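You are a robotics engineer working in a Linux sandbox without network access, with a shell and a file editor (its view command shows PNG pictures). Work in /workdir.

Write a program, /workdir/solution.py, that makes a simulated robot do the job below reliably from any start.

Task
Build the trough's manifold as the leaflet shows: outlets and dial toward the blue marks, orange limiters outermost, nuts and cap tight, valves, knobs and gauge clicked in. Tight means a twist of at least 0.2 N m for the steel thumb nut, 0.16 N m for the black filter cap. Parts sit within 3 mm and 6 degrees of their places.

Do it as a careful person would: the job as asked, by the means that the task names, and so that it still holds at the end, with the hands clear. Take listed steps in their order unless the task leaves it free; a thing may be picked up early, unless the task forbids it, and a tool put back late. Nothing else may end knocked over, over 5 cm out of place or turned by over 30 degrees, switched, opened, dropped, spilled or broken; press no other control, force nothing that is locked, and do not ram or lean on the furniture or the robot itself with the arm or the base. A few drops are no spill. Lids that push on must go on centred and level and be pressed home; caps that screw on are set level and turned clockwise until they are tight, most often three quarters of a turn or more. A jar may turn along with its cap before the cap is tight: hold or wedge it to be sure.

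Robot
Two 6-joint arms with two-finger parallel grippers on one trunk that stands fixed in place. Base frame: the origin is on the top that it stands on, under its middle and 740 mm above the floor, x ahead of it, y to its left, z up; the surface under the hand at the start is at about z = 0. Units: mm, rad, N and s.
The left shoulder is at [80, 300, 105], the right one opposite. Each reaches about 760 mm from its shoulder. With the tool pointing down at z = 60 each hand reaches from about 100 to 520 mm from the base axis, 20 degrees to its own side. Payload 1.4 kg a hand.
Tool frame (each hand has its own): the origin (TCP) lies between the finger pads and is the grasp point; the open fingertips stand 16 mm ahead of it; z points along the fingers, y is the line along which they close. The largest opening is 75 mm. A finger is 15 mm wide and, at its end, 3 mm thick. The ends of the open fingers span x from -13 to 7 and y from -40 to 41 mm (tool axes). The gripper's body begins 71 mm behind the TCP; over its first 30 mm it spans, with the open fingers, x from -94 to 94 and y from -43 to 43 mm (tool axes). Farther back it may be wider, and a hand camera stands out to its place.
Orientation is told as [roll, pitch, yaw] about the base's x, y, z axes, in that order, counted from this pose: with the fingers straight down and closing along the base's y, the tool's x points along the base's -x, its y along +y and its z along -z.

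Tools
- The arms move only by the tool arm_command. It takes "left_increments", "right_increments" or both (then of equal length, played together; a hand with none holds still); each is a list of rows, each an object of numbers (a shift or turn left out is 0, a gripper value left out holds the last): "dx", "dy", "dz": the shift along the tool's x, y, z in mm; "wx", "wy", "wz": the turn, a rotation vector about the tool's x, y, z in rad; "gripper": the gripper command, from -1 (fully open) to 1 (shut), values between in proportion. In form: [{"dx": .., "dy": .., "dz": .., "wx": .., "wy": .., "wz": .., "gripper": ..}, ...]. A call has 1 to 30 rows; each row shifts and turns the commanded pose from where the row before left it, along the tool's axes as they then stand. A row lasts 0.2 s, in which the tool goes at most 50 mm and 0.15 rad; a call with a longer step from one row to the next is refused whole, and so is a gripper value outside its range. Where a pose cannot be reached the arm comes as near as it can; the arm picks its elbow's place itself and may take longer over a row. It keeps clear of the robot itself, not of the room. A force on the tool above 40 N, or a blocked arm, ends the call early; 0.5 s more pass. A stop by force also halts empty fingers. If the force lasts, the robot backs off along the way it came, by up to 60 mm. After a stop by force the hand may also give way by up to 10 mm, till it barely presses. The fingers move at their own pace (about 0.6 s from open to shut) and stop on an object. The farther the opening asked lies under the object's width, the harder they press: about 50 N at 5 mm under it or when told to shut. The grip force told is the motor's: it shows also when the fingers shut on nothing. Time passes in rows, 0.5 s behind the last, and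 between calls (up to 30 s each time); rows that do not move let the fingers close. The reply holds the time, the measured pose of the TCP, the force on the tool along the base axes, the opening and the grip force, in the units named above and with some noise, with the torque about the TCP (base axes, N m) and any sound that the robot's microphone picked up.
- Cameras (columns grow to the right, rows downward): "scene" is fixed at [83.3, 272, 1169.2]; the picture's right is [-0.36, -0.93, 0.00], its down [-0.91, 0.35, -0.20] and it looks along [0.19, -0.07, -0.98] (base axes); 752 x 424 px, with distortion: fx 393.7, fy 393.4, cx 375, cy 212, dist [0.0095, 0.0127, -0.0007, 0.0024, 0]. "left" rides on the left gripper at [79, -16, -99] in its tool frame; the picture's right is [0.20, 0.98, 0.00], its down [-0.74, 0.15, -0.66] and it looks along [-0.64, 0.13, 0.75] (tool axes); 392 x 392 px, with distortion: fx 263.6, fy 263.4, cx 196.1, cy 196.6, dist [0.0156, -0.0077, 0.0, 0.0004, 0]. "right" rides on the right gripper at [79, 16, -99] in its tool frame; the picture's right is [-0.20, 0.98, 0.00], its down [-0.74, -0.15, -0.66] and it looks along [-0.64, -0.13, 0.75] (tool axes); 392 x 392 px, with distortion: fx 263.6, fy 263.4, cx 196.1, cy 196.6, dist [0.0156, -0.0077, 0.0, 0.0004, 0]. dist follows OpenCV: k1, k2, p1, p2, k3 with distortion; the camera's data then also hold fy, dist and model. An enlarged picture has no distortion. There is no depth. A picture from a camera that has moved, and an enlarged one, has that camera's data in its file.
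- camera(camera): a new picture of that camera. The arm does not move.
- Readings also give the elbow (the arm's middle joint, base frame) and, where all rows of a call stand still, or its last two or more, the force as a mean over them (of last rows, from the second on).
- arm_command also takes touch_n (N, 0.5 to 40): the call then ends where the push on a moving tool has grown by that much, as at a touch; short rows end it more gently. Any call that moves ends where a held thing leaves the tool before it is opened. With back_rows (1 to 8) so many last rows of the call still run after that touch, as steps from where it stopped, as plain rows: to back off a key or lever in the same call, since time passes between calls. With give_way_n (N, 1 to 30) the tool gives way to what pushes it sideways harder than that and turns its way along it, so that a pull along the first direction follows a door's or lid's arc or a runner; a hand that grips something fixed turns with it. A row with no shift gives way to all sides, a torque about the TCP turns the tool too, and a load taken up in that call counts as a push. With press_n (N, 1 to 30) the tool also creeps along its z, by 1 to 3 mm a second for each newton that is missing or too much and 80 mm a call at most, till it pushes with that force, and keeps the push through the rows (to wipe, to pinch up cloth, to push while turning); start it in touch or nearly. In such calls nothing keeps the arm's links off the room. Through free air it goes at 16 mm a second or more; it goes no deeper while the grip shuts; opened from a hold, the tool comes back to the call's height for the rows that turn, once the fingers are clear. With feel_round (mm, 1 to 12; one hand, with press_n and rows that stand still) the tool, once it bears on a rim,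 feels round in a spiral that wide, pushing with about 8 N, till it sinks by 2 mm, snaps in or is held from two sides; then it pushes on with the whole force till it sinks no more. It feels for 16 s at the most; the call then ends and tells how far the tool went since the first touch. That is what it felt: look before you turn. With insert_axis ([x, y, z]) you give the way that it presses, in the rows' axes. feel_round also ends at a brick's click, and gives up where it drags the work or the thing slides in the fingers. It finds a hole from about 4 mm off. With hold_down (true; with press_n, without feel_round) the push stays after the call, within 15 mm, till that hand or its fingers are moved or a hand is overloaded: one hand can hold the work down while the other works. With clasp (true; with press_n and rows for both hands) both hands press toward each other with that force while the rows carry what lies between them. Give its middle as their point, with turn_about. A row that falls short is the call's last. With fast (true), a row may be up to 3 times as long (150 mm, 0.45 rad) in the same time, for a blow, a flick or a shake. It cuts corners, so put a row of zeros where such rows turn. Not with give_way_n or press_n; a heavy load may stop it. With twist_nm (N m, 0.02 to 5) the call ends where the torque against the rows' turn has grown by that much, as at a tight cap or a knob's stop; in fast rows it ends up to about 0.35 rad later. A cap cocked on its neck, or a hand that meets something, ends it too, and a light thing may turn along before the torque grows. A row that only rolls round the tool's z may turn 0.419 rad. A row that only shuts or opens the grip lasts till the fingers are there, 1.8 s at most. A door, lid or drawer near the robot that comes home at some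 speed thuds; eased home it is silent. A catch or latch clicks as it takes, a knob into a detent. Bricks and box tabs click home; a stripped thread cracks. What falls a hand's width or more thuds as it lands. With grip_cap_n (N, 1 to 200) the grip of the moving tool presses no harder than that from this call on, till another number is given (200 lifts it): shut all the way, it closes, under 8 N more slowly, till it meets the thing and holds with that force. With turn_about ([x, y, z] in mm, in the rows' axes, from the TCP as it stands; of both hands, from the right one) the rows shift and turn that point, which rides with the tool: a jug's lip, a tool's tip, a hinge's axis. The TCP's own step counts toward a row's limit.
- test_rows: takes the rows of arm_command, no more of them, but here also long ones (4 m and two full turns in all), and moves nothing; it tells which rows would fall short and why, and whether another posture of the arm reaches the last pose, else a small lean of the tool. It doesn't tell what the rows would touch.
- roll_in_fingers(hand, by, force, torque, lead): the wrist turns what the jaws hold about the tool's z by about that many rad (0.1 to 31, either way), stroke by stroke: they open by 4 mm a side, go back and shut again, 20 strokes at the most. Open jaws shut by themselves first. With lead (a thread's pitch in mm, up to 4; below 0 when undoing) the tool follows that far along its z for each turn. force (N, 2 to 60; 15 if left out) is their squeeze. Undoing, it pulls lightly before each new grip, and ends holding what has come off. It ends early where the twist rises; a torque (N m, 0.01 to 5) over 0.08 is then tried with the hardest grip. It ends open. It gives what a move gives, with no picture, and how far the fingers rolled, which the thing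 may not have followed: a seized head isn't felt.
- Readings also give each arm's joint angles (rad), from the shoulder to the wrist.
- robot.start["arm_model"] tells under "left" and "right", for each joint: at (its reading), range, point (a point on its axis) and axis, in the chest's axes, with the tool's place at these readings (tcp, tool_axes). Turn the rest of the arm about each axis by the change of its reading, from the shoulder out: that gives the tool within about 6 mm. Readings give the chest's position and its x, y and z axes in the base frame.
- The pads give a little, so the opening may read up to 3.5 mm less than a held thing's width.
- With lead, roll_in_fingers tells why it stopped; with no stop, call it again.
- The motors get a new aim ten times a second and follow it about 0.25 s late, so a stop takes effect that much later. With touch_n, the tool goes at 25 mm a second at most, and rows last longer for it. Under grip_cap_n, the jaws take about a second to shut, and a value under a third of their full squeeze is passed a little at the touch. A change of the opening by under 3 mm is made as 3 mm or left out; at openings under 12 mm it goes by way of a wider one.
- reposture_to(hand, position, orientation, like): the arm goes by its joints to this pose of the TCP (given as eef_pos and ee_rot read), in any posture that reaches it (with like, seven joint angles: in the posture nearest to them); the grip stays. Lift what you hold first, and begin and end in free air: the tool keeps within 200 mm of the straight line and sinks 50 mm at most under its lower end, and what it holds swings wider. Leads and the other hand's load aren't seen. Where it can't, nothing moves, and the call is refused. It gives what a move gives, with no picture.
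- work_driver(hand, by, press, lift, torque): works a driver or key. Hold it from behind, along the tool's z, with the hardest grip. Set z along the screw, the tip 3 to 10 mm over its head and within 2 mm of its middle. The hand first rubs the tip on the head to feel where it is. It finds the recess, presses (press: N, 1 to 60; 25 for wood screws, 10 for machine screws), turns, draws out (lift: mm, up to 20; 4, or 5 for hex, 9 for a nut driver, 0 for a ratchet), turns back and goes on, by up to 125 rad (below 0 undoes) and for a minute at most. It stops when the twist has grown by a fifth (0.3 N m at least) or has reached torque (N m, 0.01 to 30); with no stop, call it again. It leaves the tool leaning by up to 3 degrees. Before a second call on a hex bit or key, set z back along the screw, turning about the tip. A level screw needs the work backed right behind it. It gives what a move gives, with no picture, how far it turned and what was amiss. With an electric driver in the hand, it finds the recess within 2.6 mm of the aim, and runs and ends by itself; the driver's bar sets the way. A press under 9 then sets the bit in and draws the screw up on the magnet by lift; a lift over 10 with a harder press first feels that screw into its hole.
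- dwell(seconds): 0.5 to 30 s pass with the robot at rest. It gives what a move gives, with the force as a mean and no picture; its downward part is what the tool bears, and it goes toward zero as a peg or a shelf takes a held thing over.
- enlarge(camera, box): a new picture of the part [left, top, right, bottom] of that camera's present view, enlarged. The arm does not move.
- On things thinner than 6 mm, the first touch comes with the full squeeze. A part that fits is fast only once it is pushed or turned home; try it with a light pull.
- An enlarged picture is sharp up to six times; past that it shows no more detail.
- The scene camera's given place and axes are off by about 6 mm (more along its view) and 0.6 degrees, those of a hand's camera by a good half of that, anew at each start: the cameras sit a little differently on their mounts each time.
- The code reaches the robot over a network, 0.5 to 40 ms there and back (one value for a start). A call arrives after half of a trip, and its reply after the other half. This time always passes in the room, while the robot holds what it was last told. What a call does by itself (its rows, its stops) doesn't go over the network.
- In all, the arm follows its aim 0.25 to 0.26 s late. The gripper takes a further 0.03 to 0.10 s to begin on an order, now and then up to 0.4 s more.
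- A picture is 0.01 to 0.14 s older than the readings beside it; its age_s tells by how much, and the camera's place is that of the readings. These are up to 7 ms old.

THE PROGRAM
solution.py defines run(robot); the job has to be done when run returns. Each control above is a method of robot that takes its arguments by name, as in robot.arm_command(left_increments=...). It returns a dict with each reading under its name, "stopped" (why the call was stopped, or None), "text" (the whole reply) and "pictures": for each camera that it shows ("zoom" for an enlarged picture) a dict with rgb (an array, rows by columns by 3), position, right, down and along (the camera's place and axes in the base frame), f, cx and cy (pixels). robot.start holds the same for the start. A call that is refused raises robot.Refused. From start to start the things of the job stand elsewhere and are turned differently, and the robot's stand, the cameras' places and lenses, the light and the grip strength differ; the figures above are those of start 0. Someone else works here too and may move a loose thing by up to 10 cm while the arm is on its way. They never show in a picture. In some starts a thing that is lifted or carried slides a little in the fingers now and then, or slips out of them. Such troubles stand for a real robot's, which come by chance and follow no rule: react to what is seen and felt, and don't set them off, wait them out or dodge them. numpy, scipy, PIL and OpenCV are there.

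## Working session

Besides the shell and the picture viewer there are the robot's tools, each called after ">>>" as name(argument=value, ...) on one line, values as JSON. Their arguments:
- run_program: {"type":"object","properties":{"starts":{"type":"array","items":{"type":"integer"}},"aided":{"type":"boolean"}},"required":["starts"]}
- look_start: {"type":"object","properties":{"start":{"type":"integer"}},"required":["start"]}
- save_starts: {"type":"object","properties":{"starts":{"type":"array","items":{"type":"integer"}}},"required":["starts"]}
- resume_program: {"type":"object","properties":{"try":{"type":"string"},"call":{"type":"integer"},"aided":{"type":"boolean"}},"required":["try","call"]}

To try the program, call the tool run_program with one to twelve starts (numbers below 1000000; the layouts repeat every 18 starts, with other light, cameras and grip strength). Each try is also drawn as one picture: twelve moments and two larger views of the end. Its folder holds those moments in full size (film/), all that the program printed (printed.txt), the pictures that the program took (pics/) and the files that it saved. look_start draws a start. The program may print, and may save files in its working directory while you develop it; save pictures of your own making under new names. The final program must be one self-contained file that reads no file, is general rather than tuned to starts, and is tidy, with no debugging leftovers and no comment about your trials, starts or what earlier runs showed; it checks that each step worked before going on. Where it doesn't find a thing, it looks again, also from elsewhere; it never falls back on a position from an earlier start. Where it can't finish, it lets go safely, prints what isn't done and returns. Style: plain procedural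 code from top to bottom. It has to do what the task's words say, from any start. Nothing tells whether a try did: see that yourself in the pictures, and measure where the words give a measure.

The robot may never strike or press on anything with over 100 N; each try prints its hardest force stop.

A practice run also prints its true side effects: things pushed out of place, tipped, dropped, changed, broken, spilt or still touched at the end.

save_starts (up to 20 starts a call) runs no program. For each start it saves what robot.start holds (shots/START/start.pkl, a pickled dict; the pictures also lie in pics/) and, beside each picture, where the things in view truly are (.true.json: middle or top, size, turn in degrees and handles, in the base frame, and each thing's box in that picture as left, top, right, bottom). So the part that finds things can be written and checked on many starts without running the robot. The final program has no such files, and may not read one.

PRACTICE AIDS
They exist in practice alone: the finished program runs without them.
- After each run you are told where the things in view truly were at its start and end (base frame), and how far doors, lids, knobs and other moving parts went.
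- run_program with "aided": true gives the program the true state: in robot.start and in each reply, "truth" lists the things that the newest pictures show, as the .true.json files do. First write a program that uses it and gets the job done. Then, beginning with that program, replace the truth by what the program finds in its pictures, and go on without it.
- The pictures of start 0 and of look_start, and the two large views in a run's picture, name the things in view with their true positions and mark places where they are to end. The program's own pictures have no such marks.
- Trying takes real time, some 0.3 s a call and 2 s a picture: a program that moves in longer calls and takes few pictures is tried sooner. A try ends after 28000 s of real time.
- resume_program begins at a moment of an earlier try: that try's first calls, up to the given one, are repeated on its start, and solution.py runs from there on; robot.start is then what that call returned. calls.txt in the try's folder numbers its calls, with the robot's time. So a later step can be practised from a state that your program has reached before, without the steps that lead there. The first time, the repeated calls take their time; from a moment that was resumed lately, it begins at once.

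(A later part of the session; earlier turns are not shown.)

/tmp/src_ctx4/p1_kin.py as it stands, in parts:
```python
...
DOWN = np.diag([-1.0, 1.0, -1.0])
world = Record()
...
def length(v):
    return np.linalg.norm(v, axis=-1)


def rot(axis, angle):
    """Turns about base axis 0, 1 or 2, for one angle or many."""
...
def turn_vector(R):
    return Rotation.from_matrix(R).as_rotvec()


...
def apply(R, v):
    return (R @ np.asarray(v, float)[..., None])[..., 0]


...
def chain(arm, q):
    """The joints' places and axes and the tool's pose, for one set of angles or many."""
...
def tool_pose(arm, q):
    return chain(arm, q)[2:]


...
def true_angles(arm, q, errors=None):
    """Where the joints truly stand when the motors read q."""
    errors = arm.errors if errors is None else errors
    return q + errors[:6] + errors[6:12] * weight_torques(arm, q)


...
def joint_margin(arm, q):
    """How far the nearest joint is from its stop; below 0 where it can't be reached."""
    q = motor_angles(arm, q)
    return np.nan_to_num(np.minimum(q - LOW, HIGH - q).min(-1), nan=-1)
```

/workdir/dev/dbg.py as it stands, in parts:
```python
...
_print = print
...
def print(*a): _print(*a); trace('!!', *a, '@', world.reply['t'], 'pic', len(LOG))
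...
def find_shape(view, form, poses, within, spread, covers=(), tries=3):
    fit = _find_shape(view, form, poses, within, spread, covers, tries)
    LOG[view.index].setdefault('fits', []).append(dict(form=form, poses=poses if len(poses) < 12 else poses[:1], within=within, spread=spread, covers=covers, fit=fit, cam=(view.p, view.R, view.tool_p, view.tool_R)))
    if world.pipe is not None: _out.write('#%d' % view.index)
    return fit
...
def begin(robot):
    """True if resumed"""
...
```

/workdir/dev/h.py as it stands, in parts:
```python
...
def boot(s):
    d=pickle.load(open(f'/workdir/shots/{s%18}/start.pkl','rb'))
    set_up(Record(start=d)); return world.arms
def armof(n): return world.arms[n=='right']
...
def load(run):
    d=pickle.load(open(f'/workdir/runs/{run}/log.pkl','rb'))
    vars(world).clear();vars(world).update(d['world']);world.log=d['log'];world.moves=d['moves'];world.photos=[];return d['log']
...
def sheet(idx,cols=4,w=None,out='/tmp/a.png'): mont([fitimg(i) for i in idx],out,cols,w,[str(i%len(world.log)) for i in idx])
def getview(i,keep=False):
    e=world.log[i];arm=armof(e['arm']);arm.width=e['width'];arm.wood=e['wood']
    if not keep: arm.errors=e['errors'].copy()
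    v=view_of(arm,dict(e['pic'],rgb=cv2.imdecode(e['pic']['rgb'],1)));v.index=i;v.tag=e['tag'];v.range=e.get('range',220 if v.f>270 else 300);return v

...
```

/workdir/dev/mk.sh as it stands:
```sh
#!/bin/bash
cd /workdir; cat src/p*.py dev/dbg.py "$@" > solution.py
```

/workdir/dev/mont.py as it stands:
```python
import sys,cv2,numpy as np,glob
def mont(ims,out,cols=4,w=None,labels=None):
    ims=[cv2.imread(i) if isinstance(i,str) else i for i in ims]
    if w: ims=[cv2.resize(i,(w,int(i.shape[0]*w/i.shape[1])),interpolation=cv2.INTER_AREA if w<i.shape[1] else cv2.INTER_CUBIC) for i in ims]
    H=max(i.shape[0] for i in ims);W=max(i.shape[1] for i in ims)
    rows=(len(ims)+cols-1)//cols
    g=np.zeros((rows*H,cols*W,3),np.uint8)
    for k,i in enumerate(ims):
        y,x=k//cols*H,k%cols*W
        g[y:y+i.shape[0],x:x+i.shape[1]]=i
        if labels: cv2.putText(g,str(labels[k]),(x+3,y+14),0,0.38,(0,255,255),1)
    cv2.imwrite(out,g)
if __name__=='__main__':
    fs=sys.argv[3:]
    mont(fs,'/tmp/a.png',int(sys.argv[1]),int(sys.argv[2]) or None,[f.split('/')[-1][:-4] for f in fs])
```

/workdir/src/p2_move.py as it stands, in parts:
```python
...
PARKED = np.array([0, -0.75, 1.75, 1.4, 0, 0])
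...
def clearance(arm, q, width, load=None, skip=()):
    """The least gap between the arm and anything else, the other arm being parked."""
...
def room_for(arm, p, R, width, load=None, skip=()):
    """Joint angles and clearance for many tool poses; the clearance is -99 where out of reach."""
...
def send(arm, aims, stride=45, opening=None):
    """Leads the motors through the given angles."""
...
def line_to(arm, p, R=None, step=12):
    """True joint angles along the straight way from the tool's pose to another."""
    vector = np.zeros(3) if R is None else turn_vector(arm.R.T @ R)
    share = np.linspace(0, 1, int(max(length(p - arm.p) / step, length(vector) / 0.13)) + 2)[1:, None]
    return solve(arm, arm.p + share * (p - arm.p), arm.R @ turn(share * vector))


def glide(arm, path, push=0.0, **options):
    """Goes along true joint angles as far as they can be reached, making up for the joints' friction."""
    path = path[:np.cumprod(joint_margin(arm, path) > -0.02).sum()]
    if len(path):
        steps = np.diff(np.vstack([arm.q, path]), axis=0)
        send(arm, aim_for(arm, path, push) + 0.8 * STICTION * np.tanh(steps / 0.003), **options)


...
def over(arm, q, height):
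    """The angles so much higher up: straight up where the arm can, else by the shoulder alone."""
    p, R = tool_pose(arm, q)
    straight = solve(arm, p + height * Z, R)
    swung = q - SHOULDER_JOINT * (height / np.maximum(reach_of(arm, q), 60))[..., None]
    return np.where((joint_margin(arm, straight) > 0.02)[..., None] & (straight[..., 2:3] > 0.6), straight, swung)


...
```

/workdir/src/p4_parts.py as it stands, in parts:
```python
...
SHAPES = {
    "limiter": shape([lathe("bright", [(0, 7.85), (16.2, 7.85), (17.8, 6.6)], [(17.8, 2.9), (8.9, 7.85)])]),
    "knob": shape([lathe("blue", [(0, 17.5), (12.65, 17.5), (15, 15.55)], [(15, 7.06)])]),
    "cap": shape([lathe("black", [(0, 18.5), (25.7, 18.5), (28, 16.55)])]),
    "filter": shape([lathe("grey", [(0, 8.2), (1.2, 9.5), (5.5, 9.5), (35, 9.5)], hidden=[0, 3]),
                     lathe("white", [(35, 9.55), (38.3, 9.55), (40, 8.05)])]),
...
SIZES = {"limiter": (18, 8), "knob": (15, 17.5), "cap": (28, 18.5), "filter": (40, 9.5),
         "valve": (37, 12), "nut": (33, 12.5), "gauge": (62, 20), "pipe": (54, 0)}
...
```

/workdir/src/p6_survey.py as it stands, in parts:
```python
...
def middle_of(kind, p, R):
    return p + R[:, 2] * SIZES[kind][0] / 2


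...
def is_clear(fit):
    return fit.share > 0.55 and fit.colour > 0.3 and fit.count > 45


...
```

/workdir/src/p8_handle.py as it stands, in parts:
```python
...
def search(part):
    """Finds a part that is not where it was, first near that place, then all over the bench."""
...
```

```bash
cd /workdir; grep -n -B14 -A1 "missed the nut" runs/030_start0/trace.txt | cut -c1-100; cat > /tmp/t.py <<'E'
exec(open('/workdir/dev/h.py').read())
load('030_start0')
for m in world.moves:
    if 505<m['t']<522: print(m['t'],m['left_eef_pos'],m['left_grip_width'],m['left_grip_force'],m['left_contact_force'],m['stopped'],np.round(m['reads'][0][5],2))
load('030_start7');arm=world.arms[1]
for m in world.moves:
    if 1445<m['t']<1460 or 1490<m['t']<1499:
        ex=[l for l in m['text'].split('\n') if not l.startswith(('t:','left_','right_','chest','left j','right j'))]
        print(m['t'],m['right_eef_pos'],m['reads'][1],((m['aims'][1]-m['reads'][1])*1000).round(),m['right_contact_force'],ex)
sheet([340,341,342,343,344,357,358,359])
E
python /tmp/t.py
```

```text
139-   twist [ 1.  -1.8] [4.  0.5] [1.6 4.7 2.3]
140-  gripped nut 23.8 50.4
141-   twist [-3.   2.3] [7. 2.] [1.8 2.4 2.6]
142-   twist [ 2.  -4.4] [7. 2.] [1.4 2.5 2.6]
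143-   twist [ 6.  -2.9] [7. 2.] [1.  3.4 2.8]
144-   twist [ 1.  -9.2] [7. 2.] [1.6 3.8 2.8]
145-   twist [-1.  -7.7] [7. 2.] [1.6 5.6 2.9]
146-  gripped nut 23.8 49.6
147-   twist [1. 3.] [7.  0.8] [1.8 3.4 2.6]
148-   twist [-2.   3.1] [7.  0.8] [1.9 3.  2.5]
149-   twist [ 2.  -0.1] [7.  0.8] [2.1 3.  2.7]
150-   twist [ 3.  -1.4] [7.  0.8] [1.6 3.  2.4]
151-   twist [ 2.  -2.5] [7.  0.8] [1.5 4.1 2.4]
152-  gripped nut 0.0 38.7
153:!! Setback: the fingers missed the nut @ 521.0 pic 195
154-screw nut left 41
505.3 [331.9, 434.5, 63.7] 23.8 49.9 [3.4, 2.8, 3.1] None 0.43
507.3 [329.1, 435.7, 63.6] 23.8 49.9 [2.4, 1.4, 0.4] None 1.07
509.2 [327.8, 439.3, 63.6] 23.8 50.2 [4.8, 0.3, 2.3] None 1.77
510.2 [325.2, 438.3, 61.6] 35.6 0.1 [2.1, 0.6, 0.5] None 1.77
515.1 [336.3, 436.1, 64.8] 35.6 0.1 [2.0, 0.9, 1.1] None -0.18
520.1 [331.4, 440.5, 63.1] 35.6 0.0 [-3.1, -2.4, -1.1] None -1.75
521.0 [333.7, 441.2, 66.7] 0.0 38.7 [-0.8, -1.2, 0.2] None -1.74
521.9 [334.5, 442.3, 65.9] 11.2 0.0 [-1.0, -1.1, -0.2] None -1.74
1446.4 [110.5, -180.1, 72.2] [ 1.27 -0.53  2.4   1.36  0.32  1.9 ] [ 7.  5. 13. -8. 12. 10.] [-0.9, 0.2, 1.1] []
1447.4 [110.5, -180.2, 72.2] [ 1.27 -0.53  2.4   1.36  0.32  1.9 ] [ 7.  6. 13. -9. 12. 10.] [-1.9, -0.5, 0.8] []
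1448.6 [122.0, -180.1, 42.5] [ 1.21 -0.56  2.53  1.19  0.34  1.85] [-10. -16.  35. -42.  13. -12.] [-1.3, 0.5, 0.8] ["right hand out of reach, approached as far as the arm can: row 3 (row 3: the arm would meet the robot's body; short by 6.0 mm and 0.017 rad)"]
1449.5 [123.0, -180.0, 42.6] [ 1.22 -0.56  2.53  1.2   0.35  1.86] [-15. -17.  36. -43.   4. -22.] [0.0, 1.7, 1.0] ["right hand out of reach, approached as far as the arm can: row 2 (row 2: the arm would meet the robot's body; short by 4.0 mm and 0.017 rad)"]
1450.2 [123.6, -180.3, 41.8] [ 1.21 -0.56  2.54  1.19  0.35  1.84] [-10. -14.  31. -36.   4.  -9.] [-0.9, 1.6, 1.7] ["right hand out of reach, approached as far as the arm can: row 1 (row 1: the arm would meet the robot's body; short by 4.0 mm and 0.017 rad)"]
1451.2 [124.5, -180.1, 41.5] [ 1.21 -0.56  2.54  1.18  0.36  1.84] [-10. -15.  30. -32.  -1.  -8.] [-0.2, 0.2, 2.3] ["right hand out of reach, approached as far as the arm can: row 2 (row 2: the arm would meet the robot's body; short by 4.0 mm and 0.017 rad)"]
1451.9 [124.4, -180.3, 41.1] [ 1.21 -0.56  2.54  1.18  0.36  1.84] [-11. -17.  29. -32.  -1. -10.] [-1.1, 0.7, 0.5] ["right hand out of reach, approached as far as the arm can: row 1 (row 1: the arm would meet the robot's body; short by 4.0 mm and 0.0 rad)"]
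1452.8 [124.5, -180.1, 41.0] [ 1.21 -0.56  2.54  1.18  0.36  1.85] [-13. -17.  29. -31.  -3. -15.] [-0.9, 2.9, 1.1] ["right hand out of reach, approached as far as the arm can: row 2 (row 2: the arm would meet the robot's body; short by 4.0 mm and 0.017 rad)"]
1453.5 [124.3, -180.4, 40.8] [ 1.21 -0.56  2.54  1.18  0.36  1.85] [-13. -15.  27. -31.  -3. -14.] [0.3, 1.5, 0.7] ["right hand out of reach, approached as far as the arm can: row 1 (row 1: the arm would meet the robot's body; short by 3.0 mm and 0.017 rad)"]
1454.4 [124.5, -179.8, 40.5] [ 1.22 -0.55  2.54  1.18  0.36  1.85] [-18. -18.  27. -29.  -6. -19.] [1.0, 1.3, -0.1] ["right hand out of reach, approached as far as the arm can: row 2 (row 2: the arm would meet the robot's body; short by 4.0 mm and 0.017 rad)"]
1455.2 [124.4, -179.9, 40.5] [ 1.22 -0.55  2.54  1.18  0.36  1.85] [ -6. 131.   8.  -9.  -2.  -6.] [-0.2, 0.9, 0.5] ["right hand out of reach, approached as far as the arm can: row 1 (row 1: the arm would meet the robot's body; short by 4.0 mm and 0.035 rad)"]
1455.9 [124.4, -180.3, 39.3] [ 1.22 -0.55  2.54  1.18  0.36  1.85] [ -3. 246.   5.  -6.  -1.  -4.] [0.0, 1.0, 1.5] ["right hand out of reach, approached as far as the arm can: row 1 (row 1: the arm would meet the robot's body; short by 4.0 mm and 0.017 rad)"]
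1456.6 [124.4, -180.3, 39.3] [ 1.22 -0.55  2.54  1.18  0.36  1.85] [ -3. 354.   5.  -6.  -1.  -4.] [1.1, 0.3, 1.1] ["right hand out of reach, approached as far as the arm can: row 1 (row 1: the arm would meet the robot's body; short by 5.0 mm and 0.035 rad)"]
1458.1 [125.0, -178.5, 40.2] [ 1.21 -0.56  2.54  1.17  0.36  1.85] [ -1. 358.   6.   0.   2.   1.] [0.7, 1.2, 0.5] []
1459.8 [126.2, -178.4, 126.0] [ 1.21 -0.95  2.39  1.34  0.36  1.84] [  5. 360. -14.  16.  -3.  10.] [-0.8, 1.6, -0.9] []
1490.1 [180.5, -258.8, 223.7] [-0.49 -0.78  1.99  1.52 -0.6  -0.04] [ 510.   32. -250. -142.  621.  -25.] [0.7, 0.9, -2.0] []
1494.5 [180.6, -258.9, 223.7] [-0.49 -0.78  1.99  1.52 -0.6  -0.04] [ 511.   32. -250. -142.  621.  -24.] [0.2, 1.7, -1.5] []
1497.0 [100.6, -36.8, 166.1] [ 1.21 -0.49  2.16  1.05 -0.09  2.04] [  53.   15.  224.  300.  428. -105.] [1.5, -0.2, 0.9] ['right hand out of reach, approached as far as the arm can: row 10 (row 10: joint 6 at its end (1 is at the shoulder); short by 3.0 mm and 0.017 rad)']
1498.0 [100.2, -36.7, 166.1] [ 1.22 -0.49  2.16  1.05 -0.09  2.05] [  51.   15.  225.  300.  428. -107.] [1.4, 0.3, 0.6] []
1498.8 [101.7, -34.1, 168.6] [ 1.2  -0.49  2.16  1.03 -0.11  2.05] [  13. -188.   -1.   13.   18.   -0.] [-2.4, -0.9, -1.3] ['right hand out of reach, approached as far as the arm can: row 1 (row 1: joint 6 at its end (1 is at the shoulder); short by 8.0 mm and 0.035 rad)']
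```

View /tmp/a.png

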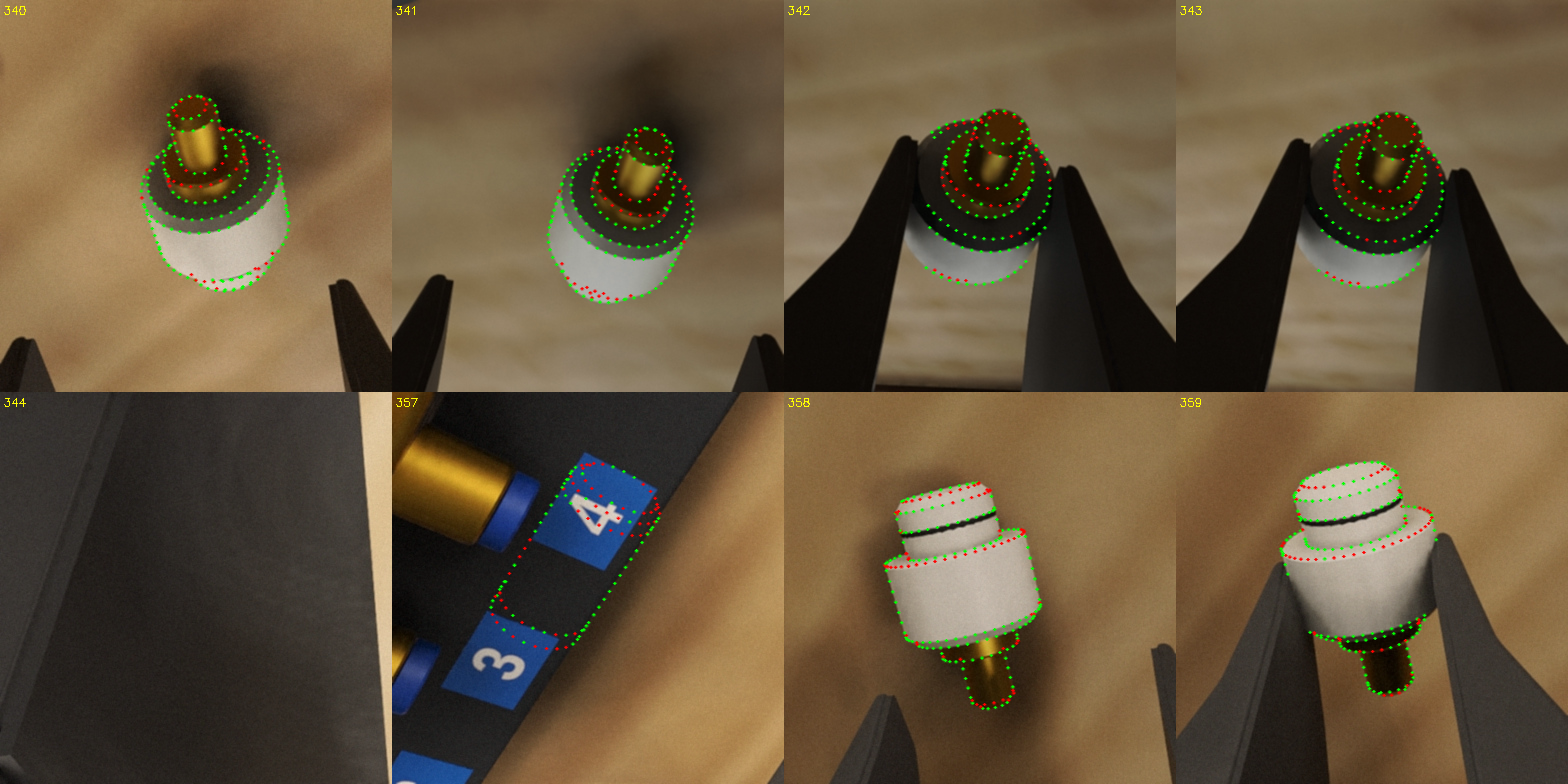

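```bash
cd /workdir; cat > /tmp/t.py <<'E'
exec(open('/workdir/dev/h.py').read())
np.set_printoptions(precision=1)
load('030_start0');arm=world.arms[0]
p0=None
for m in world.moves:
    if 291<m['t']<335 or 495<m['t']<522:
        q=true_angles(arm,m['reads'][0]);p,R=tool_pose(arm,q);pa=tool_pose(arm,true_angles(arm,m['aims'][0]))[0]
        print(m['t'],p-[333,435,60],pa-[333,435,60],((m['aims'][0]-m['reads'][0])*1000).round(),m['left_grip_width'],m['left_contact_force'],round(q[5],1))
print(arm.errors[:6]*1000,arm.errors[12:15])
E
python /tmp/t.py; grep -n -A8 "^screw nut" runs/030_start0/trace.txt | head -12
```

```text
291.8 [-3.  -5.2  4.7] [-3.2 -5.2 -0.4] [ 1. 18. -1. -2.  1.  1.] 34.9 [-2.8, -1.7, -0.2] -0.0
292.5 [-2.8 -5.   4.6] [-3.4 -5.3 -1.8] [-0. 24. -1. -0.  0. -0.] 34.9 [0.0, 0.1, 0.0] -0.0
293.2 [-4.  -5.3  0.4] [-3.6 -5.4 -3.2] [-0. 12. -0. -3.  1. -0.] 34.9 [-1.6, -0.1, -0.4] -0.0
298.6 [-0.3 -4.2  4.1] [-1.4 -3.   2.6] [ 5. 11. -7.  8. -2.  3.] 34.9 [-1.7, -2.0, -1.0] -1.7
299.5 [ 2.6 -1.9  4.6] [-1.4 -3.   2.6] [ 4.  6.  1. 14. -1.  4.] 23.4 [-1.7, -2.4, -0.2] -1.7
301.7 [ 1.  -3.6  4.1] [-1.9 -4.9 -1.2] [ -7.  21.  -4.  12. -14.  11.] 23.4 [-1.6, -1.1, 0.7] -0.9
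303.8 [-0.4 -3.   3.5] [ 0.1 -4.8 -1.1] [-9. 22. -7.  5. -2. 11.] 23.4 [-3.5, -0.2, -0.1] -0.2
305.9 [-0.6 -1.7  3.7] [-2.8 -7.3  0.2] [-9. -4. 20. -6. 12.  5.] 23.4 [1.1, 2.3, 0.7] 0.5
307.9 [ 0.3 -0.5  3.5] [-3.3 -8.1 -0.2] [-9. -7. 21.  1. 22.  5.] 23.4 [4.1, 3.1, 2.5] 1.2
309.8 [1.1 0.4 3.1] [-6.8 -6.4 -0.8] [ 3. -6. 15. 24. 28. 15.] 23.4 [2.5, 1.9, 2.2] 1.8
310.8 [-0.4 -0.7  1.5] [-6.8 -6.4 -0.8] [ 2. -6. 11. 21. 23.  9.] 36.4 [0.8, -0.1, 0.2] 1.8
315.5 [-1.3 -3.9  3.6] [-1.4 -3.   2. ] [  139.  -172.   220.   -34.     6. -1565.] 36.4 [-1.7, -1.2, -0.9] -0.1
320.5 [-1.3 -4.8  4.2] [-1.4 -3.   2. ] [ 6. 15. -8.  3.  1.  6.] 36.4 [-1.9, -2.6, -0.7] -1.7
321.4 [ 2.3 -2.2  4.3] [-1.4 -3.   2. ] [ 5. 12. -5. 18. -0.  8.] 23.4 [-2.4, -1.0, 0.2] -1.7
323.5 [ 0.7 -3.6  3.7] [-1.9 -5.  -1.8] [-6. 22. -4. 10. -9. 16.] 23.4 [-2.8, -0.9, -0.5] -0.9
325.7 [-0.4 -2.8  3.7] [ 0.1 -4.8 -1.7] [-8. 15.  5. -7.  0.  7.] 23.4 [-2.2, 0.7, 1.2] -0.2
327.8 [-0.9 -1.5  3.5] [-2.8 -7.3 -0.4] [-11.  -5.  22.  -9.  10.   6.] 23.4 [1.5, 3.4, 3.0] 0.5
329.8 [-0.1  0.1  3.2] [-3.3 -8.1 -0.8] [-12.  -9.  25.  -4.  20.   0.] 23.0 [3.1, 3.8, 2.3] 1.2
331.7 [1.  0.9 3.3] [-6.8 -6.4 -1.4] [-2. -5. 19. 18. 24.  2.] 23.0 [3.9, 1.6, 2.2] 1.9
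332.6 [ 0.2 -0.4  2.7] [-6.8 -6.4 -1.4] [-0. -9. 21. 11. 21.  4.] 36.4 [1.3, 1.5, 1.9] 1.9
497.9 [-3.  -1.5  0.6] [-1.5 -3.  -2.9] [-0. 14.  1. -5. 12.  1.] 35.6 [-1.7, -2.2, -0.1] -1.7
498.9 [-0.8 -0.2  0.9] [-1.5 -3.  -2.9] [-1.  7.  9. -4. 10. -5.] 23.8 [-1.3, -2.3, -0.1] -1.6
501.0 [-0.5 -1.4  0.3] [-2.  -5.  -6.6] [-7. 22.  4.  3.  1.  4.] 23.8 [-2.2, -0.5, 0.7] -0.9
503.2 [-0.5 -1.8  0. ] [ 0.1 -4.9 -6.5] [-9. 16.  8. -9.  3.  4.] 23.8 [-4.7, 0.8, 0.6] -0.2
505.3 [-0.2 -1.8  0.1] [-2.8 -7.3 -5.2] [-11.  -4.  27. -14.   5.   1.] 23.8 [3.4, 2.8, 3.1] 0.5
507.3 [-0.7 -1.8 -0.3] [-3.4 -8.1 -5.6] [-12.  -5.  27. -13.  10.  -1.] 23.8 [2.4, 1.4, 0.4] 1.2
509.2 [-0.8 -0.7 -0.5] [-6.8 -6.4 -6.2] [-0. -3. 23.  2. 21. -2.] 23.8 [4.8, 0.3, 2.3] 1.9
510.2 [-3.5 -1.7 -2.4] [-6.8 -6.4 -6.2] [-0. -1. 12.  4. 20. -1.] 35.6 [2.1, 0.6, 0.5] 1.9
515.1 [ 1.8 -0.9  1.5] [-1.5 -3.  -3.5] [  139.  -174.   239.   -41.    14. -1571.] 35.6 [2.0, 0.9, 1.1] -0.1
520.1 [-3.4 -2.5  0.4] [-1.5 -3.  -3.5] [ 0. 16. -0. -8. 10. -1.] 35.6 [-3.1, -2.4, -1.1] -1.7
521.0 [-1.1 -1.8  4. ] [-1.5 -3.  -3.5] [ -0.  16.  13. -14.   5.  -6.] 0.0 [-0.8, -1.2, 0.2] -1.6
521.9 [-0.3 -0.7  3.2] [-1.5 -3.  -3.5] [ -2.  11.  16. -12.   5.  -5.] 11.2 [-1.0, -1.1, -0.2] -1.6
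[-7.4  9.3 -6.6  5.5 17.2 92.1] [ 2.3 -3.4  0.5]
86:screw nut left 41
87-#193  site [-0.6 -2.8  1.8] [-5.  8. -1.] 0.83 86
88-#194  see nut [ 2.5  1.6 -0.8] 0.82 0.78 145
89-  stands [0.7 0.1 4.1] 11.4 0.7 0.0
90-  settled [-0.7 -0.3 -0.1] [-0.  0.  0.  2. -1. -0.]
91-  down [1.7 0.3 2.8]
92-  gripped nut 23.4 49.9
93-   twist [3.  8.1] [4.  3.1] [3.3 1.2 1. ]
94-   twist [5.  7.5] [4.  3.1] [2.  1.8 0.6]
--
154:screw nut left 41
155-#195  site [-2.2 -2.8  0.8] [-4.  1. -2.] 0.71 83
```

```bash
cd /workdir; cat > /tmp/t.py <<'E'
exec(open('/workdir/dev/h.py').read())
ims=[]
for run in ('030_start0','030_start7'):
    load(run)
    for kind in ('limiter','knob','cap','filter'):
        out=[]
        for i,e in enumerate(world.log):
            for f in e.get('fits',[]):
                fit=f['fit']
                if f['form'].pieces and len(f['form'].pieces)==len(SHAPES[kind].pieces) and np.array_equal(f['form'].pieces[0].r,SHAPES[kind].pieces[0].r) and is_clear(fit) and abs(middle_of(kind,fit.p,fit.R)[2]-SIZES[kind][0]/2)<8 and abs(fit.R[2,2])>.9 and length(f['cam'][2])>1 and len(out)<14:
                    v=getview(i);v.p,v.R,v.tool_p,v.tool_R=f['cam'];m=middle_of(kind,fit.p,fit.R);r=[]
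                    for R in (np.eye(3),DOWN):
                        g=find_shape(v,SHAPES[kind],[(m-R[:,2]*SIZES[kind][0]/2,R)],4,[15,15,7,.05,.05,.3]);r.append(g.share)
                    out.append(r[0]-r[1])
        print(run,kind,np.round(out,2))
load('030_start0');sheet([239,246,267,262],4)
E
python /tmp/t.py
```

```text
030_start0 limiter [ 0.05  0.01  0.03  0.05 -0.03  0.04  0.03 -0.02 -0.01 -0.    0.02  0.01  0.01  0.07]
030_start0 knob [ 0.01  0.01  0.01 -0.01 -0.   -0.01  0.01 -0.01  0.06  0.04  0.06  0.02 -0.01  0.02]
030_start0 cap [-0.05 -0.05 -0.  ]
030_start0 filter [-0.03  0.02  0.07]
030_start7 limiter [ 0.04  0.02  0.04  0.    0.04 -0.03 -0.01  0.03  0.04 -0.    0.02 -0.01  0.03 -0.  ]
030_start7 knob [ 0.06  0.04 -0.01  0.03 -0.01  0.04  0.07  0.03  0.03  0.01 -0.01 -0.02 -0.03 -0.03]
030_start7 cap [ 0.02 -0.02 -0.   -0.07 -0.02]
030_start7 filter [0.11 0.03]
```

View /tmp/a.png

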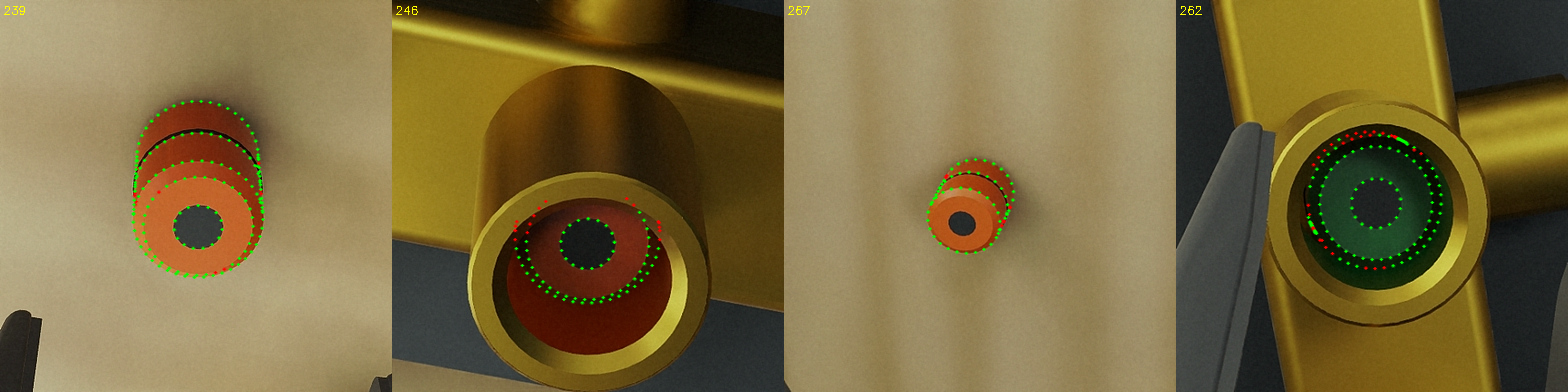

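```bash
cd /workdir; cat > dev/e6.py <<'E'
def run(robot):
    begin(robot)
    for arm in world.arms:
        glide(arm, line_to(arm, arm.p + 125 * Z)); send(arm, [PARKED])
    rng = np.random.default_rng(0); res = []
    for arm in world.arms:
        n = 6000
        p = rng.uniform([-40, -60, 15], [260, 560, 110], (n, 3)) * [1, arm.side, 1]
        R = rot(2, rng.uniform(-3.2, 3.2, n)) @ rot(1, rng.uniform(-0.9, 0.9, n)) @ rot(0, rng.uniform(-0.3, 0.3, n)) @ DOWN
        q, gap = room_for(arm, p, R, 40)
        q = q[(gap > -15) & (joint_margin(arm, q) > 0.03)][:260]
        for g in q:
            way = np.vstack([np.linspace(arm.aim, over(arm, g, 120), 14), np.linspace(over(arm, g, 120), g, 13)[1:]])
            P, RR = tool_pose(arm, way); back = np.swapaxes(RR[:-1], 1, 2)
            rows = [dict(zip(("dx", "dy", "dz", "wx", "wy", "wz"), map(float, r))) for r in np.hstack([apply(back, np.diff(P, axis=0)), turn_vector(back @ RR[1:])])]
            try: r = robot.test_rows(**{arm.name + '_increments': rows})
            except robot.Refused as e: r = dict(text='REF ' + str(e))
            res.append((arm.name, way, r))
    _print({k: v for k, v in res[0][2].items()})
    pickle.dump(res, open('guard.pkl', 'wb'))
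E
dev/mk.sh dev/e6.py
```

```text
(no output)
```

>>> run_program(starts=[7])

```text
start 7: the program ran to its end; ended at 9 s after 524 calls; force stops 0; side effects: none; picture: runs/031_start7/film.png
truly, at the start (base frame, mm): brass manifold pipe middle [435.0, 29.0, 27.0], turned -88.0 degrees; mesh filter middle [543.0, 263.0, 20.0], turned 164.0 degrees; orange flow limiter middle [59.0, -168.0, 9.0], turned -17.0 degrees; green flow limiter middle [290.0, -355.0, 9.0], turned -67.0 degrees; green flow limiter middle [121.0, -70.0, 9.0], turned -21.0 degrees; steel thumb nut middle [423.0, 389.0, 11.0], turned -159.0 degrees; steel thumb nut middle [364.0, 124.0, 11.0], turned 18.0 degrees; black filter cap middle [240.0, 440.0, 14.0], turned 142.0 degrees; white valve head middle [491.0, -397.0, 12.0], turned -8.0 degrees; blue valve knob middle [583.0, -253.0, 8.0], turned -168.0 degrees; white valve head middle [424.0, -199.0, 12.0], turned -14.0 degrees; blue valve knob middle [427.0, -380.0, 8.0], turned 130.0 degrees; white valve head middle [476.0, -269.0, 12.0], turned 71.0 degrees; blue valve knob middle [219.0, -397.0, 8.0], turned -111.0 degrees; white valve head middle [131.0, -197.0, 12.0], turned -39.0 degrees; blue valve knob middle [183.0, -7.0, 8.0], turned 17.0 degrees
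truly, at the end (base frame, mm): brass manifold pipe middle [435.0, 29.0, 27.0], turned -88.0 degrees; mesh filter middle [543.0, 263.0, 20.0], turned 164.0 degrees; green flow limiter middle [290.0, -355.0, 9.0], turned -67.0 degrees; green flow limiter middle [121.0, -70.0, 9.0], turned -21.0 degrees; steel thumb nut middle [423.0, 389.0, 11.0], turned -159.0 degrees; steel thumb nut middle [364.0, 124.0, 11.0], turned 18.0 degrees; black filter cap middle [240.0, 440.0, 14.0], turned 142.0 degrees; white valve head middle [491.0, -397.0, 12.0], turned -8.0 degrees; blue valve knob middle [583.0, -253.0, 8.0], turned -168.0 degrees; white valve head middle [424.0, -199.0, 12.0], turned -14.0 degrees; blue valve knob middle [427.0, -380.0, 8.0], turned 130.0 degrees; white valve head middle [476.0, -269.0, 12.0], turned 71.0 degrees; blue valve knob middle [219.0, -397.0, 8.0], turned -111.0 degrees; blue valve knob middle [183.0, -7.0, 8.0], turned 17.0 degrees; pressure gauge middle [37.0, 106.0, 11.0], turned -87.0 degrees; manifold board middle [277.0, 10.0, 18.0], turned -90.0 degrees
{'stopped': None, 'text': 'every row is in reach', 'every row is in reach': '', 'pictures': {}}
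```

```bash
cd /workdir; cat > /tmp/t.py <<'E'
exec(open('/workdir/dev/h.py').read())
import re,collections
boot(7);res=pickle.load(open('runs/031_start7/guard.pkl','rb'))
C=collections.Counter(re.sub(r'[\d.]+','N',r['text'])[:150] for _,_,r in res)
for k,v in C.most_common(8): print(v,k)
print([r['text'] for _,_,r in res if 'body' in r['text']][:2])
E
python /tmp/t.py
```

```text
408 every row is in reach
9 left hand would fall short: row N (row N: the arm would meet the robot's body; short by N mm and N rad; no clear posture reaches the last pose from he
7 right hand would fall short: row N, N, N, N, N, N, N, N, N, N, N, N, N, N, N, N, N, N, N (row N: joint N at its end (N is at the shoulder); short by N
6 left hand would fall short: row N, N, N, N, N, N, N, N, N, N, N, N, N, N, N, N, N, N, N (row N: the arm would meet the robot's body; short by N mm and
6 left hand would fall short: row N, N (row N: the arm would meet the robot's body; short by N mm and N rad; no clear posture reaches the last pose from
6 right hand would fall short: row N (row N: the arm would meet the robot's body; short by N mm and N rad; no clear posture reaches the last pose from h
5 left hand would fall short: row N, N, N, N, N, N, N, N, N, N, N, N, N, N, N, N, N, N, N (row N: joint N at its end (N is at the shoulder); short by N 
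5 right hand would fall short: row N, N, N, N, N, N, N, N, N, N, N, N, N, N, N, N, N, N (row N: joint N at its end (N is at the shoulder); short by N mm
["left hand would fall short: row 23, 24, 25 (row 23: the arm would meet the robot's body; short by 5.0 mm and 0.0 rad; no clear posture reaches the last pose from here; it does with the tool turned by [0.052, 0.244, -0.035] rad about the base axes)", "left hand would fall short: row 9, 10, 11, 12, 13, 14, 15, 16, 17, 18, 19, 20, 21, 22, 23, 24, 25 (row 9: the arm would meet the robot's body; short by 17.0 mm and 0.105 rad; no clear posture reaches the last pose from here)"]
```

```bash
cd /workdir; cat > /tmp/t.py <<'E'
exec(open('/workdir/dev/h.py').read())
import re,collections
boot(7);res=pickle.load(open('runs/031_start7/guard.pkl','rb'))
np.set_printoptions(precision=0)
C=collections.Counter();bad=[];good=[]
for n,way,r in res:
    m=re.search(r'\(row (\d+): ([^;]*);',r['text'])
    if not m: good+= [(n,q) for q in way[1:]];continue
    k=int(m[1]);C[m[2]]+=1;good+=[(n,q) for q in way[1:k]]
    if 'body' in m[2]: bad.append((n,way[k],way[k-1]))
print(C,len(good),len(bad))
pickle.dump((good,bad),open('/tmp/guard.pkl','wb'))
def feats(n,q):
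    arm=armof(n);pl,ax,p,R=chain(arm,q);s=np.array([1,arm.side,1])
    return p*s,(p+R@[79,-16*arm.side,-99])*s,(p+R@[-44,0,-90])*s,(p+R@[-96,0,-56])*s,pl[3]*s,pl[2]*s
for n,q,_ in bad[:45]:
    print(n[0],*feats(n,q)[:4],np.array2string(q,precision=1),round(float(clearance(armof(n),q,75))))
E
python /tmp/t.py
```

```text
Counter({"the arm would meet the robot's body": 57, 'joint 2 at its end (1 is at the shoulder)': 54, 'joint 4 at its end (1 is at the shoulder)': 1}) 11570 57
l [167. 179.  48.] [ 42. 193.  67.] [140. 200. 142.] [200. 189. 154.] [-1.2 -1.   2.8  0.8 -0.6 -0.9] 13
l [ 44. 413. 214.] [-22. 306. 190.] [ 59. 338. 279.] [104. 376. 300.] [ 1.1 -1.5  2.3  1.2 -0.2  0.7] 6
l [-22. 176.  56.] [-20. 223. 175.] [  5. 111. 127.] [ 1. 70. 80.] [-1.7 -0.1  2.3  1.2  0.3 -0.3] -8
l [ 57. 437.  57.] [ 11. 346. 133.] [ 89. 440. 152.] [127. 484. 129.] [ 1.3 -0.7  2.6  1.  -0.1  0.6] -4
l [ 69. 199.  66.] [ 33. 194. 189.] [107. 123. 119.] [127. 104.  63.] [-1.3  0.1  2.2  1.4  0.  -0.3] 20
l [ 34. 460. 187.] [ 99. 438. 294.] [ 30. 366. 221.] [-12. 359. 176.] [ 2.4 -1.4  2.5  1.2  0.4 -1.9] -2
l [ 99. 354. 230.] [ 16. 264. 194.] [ 71. 291. 303.] [115. 320. 335.] [ 1.1 -1.5  2.1  1.3  0.2  0.4] 4
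l [234. 450.  32.] [113. 411.  46.] [200. 449. 126.] [260. 462. 139.] [ 1.  -0.5  2.7  0.4  0.6  0.6] 14
l [176. 323. 218.] [159. 198. 238.] [ 91. 299. 265.] [ 85. 360. 271.] [ 1.2 -1.6  2.3  1.2  0.4 -1. ] -15
l [ 80. 398. 183.] [  3. 298. 168.] [ 76. 337. 262.] [122. 372. 282.] [ 1.1 -1.4  2.3  1.2 -0.1  0.5] -4
l [52. 82. 87.] [133.  82. 185.] [ 10.  92. 177.] [-42. 102. 144.] [-1.8 -0.2  2.2  1.2  0.   1.5] -4
l [ 55. 378. 210.] [ 25. 255. 196.] [ 59. 323. 294.] [ 84. 375. 317.] [ 1.3 -1.4  2.2  1.3 -0.1  0.2] -14
l [126. 357. 220.] [ 10. 307. 203.] [ 93. 298. 295.] [151. 305. 316.] [ 1.1 -1.4  2.2  1.3  0.4  0.9] 2
l [ 67. 419. 198.] [ 13. 307. 170.] [ 70. 350. 271.] [107. 393. 299.] [ 1.2 -1.4  2.4  1.1 -0.1  0.4] -6
l [225. 297.  55.] [134. 305. 145.] [259. 307. 149.] [314. 296. 122.] [ 0.1 -0.3  2.4  1.   0.2  0.2] 0
l [ 75. 375. 223.] [135. 262. 225.] [ 48. 314. 298.] [ 17. 364. 318.] [ 1.3 -1.4  2.1  1.3 -0.2 -0.8] -19
l [-27. 102.  31.] [ 37. 104. 142.] [-81.  79. 113.] [-129.   82.   73.] [-2.1  0.2  2.1  1.1  0.   0.9] -11
l [40. 74. 96.] [-69. 119. 144.] [ 36.  75. 196.] [ 89.  44. 191.] [-1.8 -0.3  2.2  1.1 -0.5 -1.3] -12
l [171. 322. 218.] [133. 201. 205.] [ 91. 296. 273.] [100. 352. 298.] [ 1.1 -1.6  2.3  1.2  0.4 -0.7] -8
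l [130. 302. 235.] [105. 177. 240.] [ 59. 275. 301.] [ 64. 334. 319.] [ 1.  -1.5  2.1  1.4  0.2 -0.7] 30
l [177. 345. 227.] [143. 223. 216.] [100. 317. 285.] [108. 374. 309.] [ 1.2 -1.5  2.3  1.1  0.4 -0.6] -8
l [134. 337. 232.] [ 91. 217. 221.] [ 80. 304. 309.] [ 98. 357. 335.] [ 1.1 -1.4  2.1  1.3  0.2 -0.3] 15
l [-37. 382. 172.] [ 45. 284. 172.] [  4. 361. 261.] [-24. 414. 278.] [ 2.2 -1.2  2.3  1.1 -0.1  0.2] -9
l [120. 362.  30.] [151. 337. 151.] [210. 395.  58.] [216. 408.  -2.] [ 0.5  0.4  2.3  1.3 -0.2 -0.1] -12
l [ 93. -26.  45.] [136.  92.  70.] [ 98.  -2. 143.] [ 69. -56. 149.] [-1.3 -0.1  2.3  0.3  0.4  0.6] -9
l [83. -6. 53.] [148.  92. 102.] [102. -13. 150.] [ 65. -62. 146.] [-1.3  0.1  2.   0.8  0.5  0.8] -12
l [156. 148.  39.] [167. 172. 164.] [ 73. 132.  92.] [ 47. 124.  36.] [-1.7 -0.2  2.5  0.9 -0.5  1.1] 20
l [143. 218. 109.] [133. 337. 156.] [125. 224. 207.] [118. 162. 202.] [-0.6 -1.   2.4  1.3  0.3  1.1] -1
l [ -6.  69. 203.] [ 48. 162. 272.] [-37.  75. 298.] [-78.  32. 279.] [-2.  -0.2  1.7  1.3 -0.1  0.5] -28
l [ 11. 465.  68.] [ 60. 368. 135.] [ -8. 467. 166.] [-31. 523. 152.] [ 2.  -0.6  2.5  0.9  0.2 -0. ] -9
l [141. 370. 202.] [144. 242. 210.] [ 79. 330. 271.] [ 71. 389. 286.] [ 1.1 -1.5  2.3  1.2  0.  -0.8] 16
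l [180. 368. 192.] [ 56. 400. 192.] [119. 306. 243.] [171. 271. 246.] [ 1.1 -1.5  2.5  1.2  0.7  1.6] 6
l [ 38. 119.  65.] [ 53. 108. 191.] [125. 153. 100.] [139. 158.  40.] [-0.8 -0.1  2.5  1.1  0.7 -1.1] 36
l [ -7. 200.  53.] [  1. 303. 128.] [-18. 182. 151.] [-33. 126. 131.] [-2.2 -0.7  2.5  1.1 -0.1 -0.4] -13
l [184. 166.  70.] [139. 278. 110.] [196. 184. 168.] [215. 125. 169.] [-0.5 -0.6  2.5  0.9  0.5  0.6] -6
l [204. 402.  53.] [131. 333. 132.] [232. 404. 149.] [281. 434. 126.] [ 0.5 -0.4  2.4  0.9 -0.1  0. ] -4
l [158. 375. 208.] [186. 263. 262.] [ 84. 335. 262.] [ 57. 390. 252.] [ 1.2 -1.4  2.3  1.2  0.1 -1.3] -8
l [61. 98. 33.] [ 71.  54. 153.] [121. 151.  94.] [135. 180.  41.] [-1.  -0.3  2.6  0.9  0.5 -1.8] 10
r [232. 250. 128.] [249. 244. 254.] [176. 314. 182.] [161. 336. 126.] [-0.4 -0.8  2.5  1.3 -0.5  1.8] 0
r [118. 338. 213.] [ 73. 219. 204.] [ 73. 303. 296.] [ 95. 356. 320.] [-1.  -1.4  2.1  1.4 -0.1  0.2] 22
r [ 76. -23.  42.] [ 57. -80. 155.] [152. -16. 107.] [182.   8.  58.] [ 1.2  0.5  1.7  1.2 -0.4  1.5] 3
r [ 35. 449.  37.] [142. 429. 104.] [ 25. 454. 137.] [-32. 474. 122.] [-1.6 -0.5  2.5  1.   0.3  1.1] 14
r [112. 157.  77.] [111. 262. 149.] [ 84. 143. 172.] [ 71.  86. 152.] [ 1.5 -0.6  2.5  1.   0.1 -0.5] -8
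r [ 17. 522.  52.] [ 17. 395.  61.] [ 16. 487. 145.] [ 25. 546. 160.] [-1.9 -0.7  2.7  0.4 -0.3 -0.4] 27
r [233. 352. 110.] [265. 365. 233.] [160. 387. 169.] [131. 396. 115.] [-1.  -0.6  2.5  1.3 -0.5  1.8] 6
```

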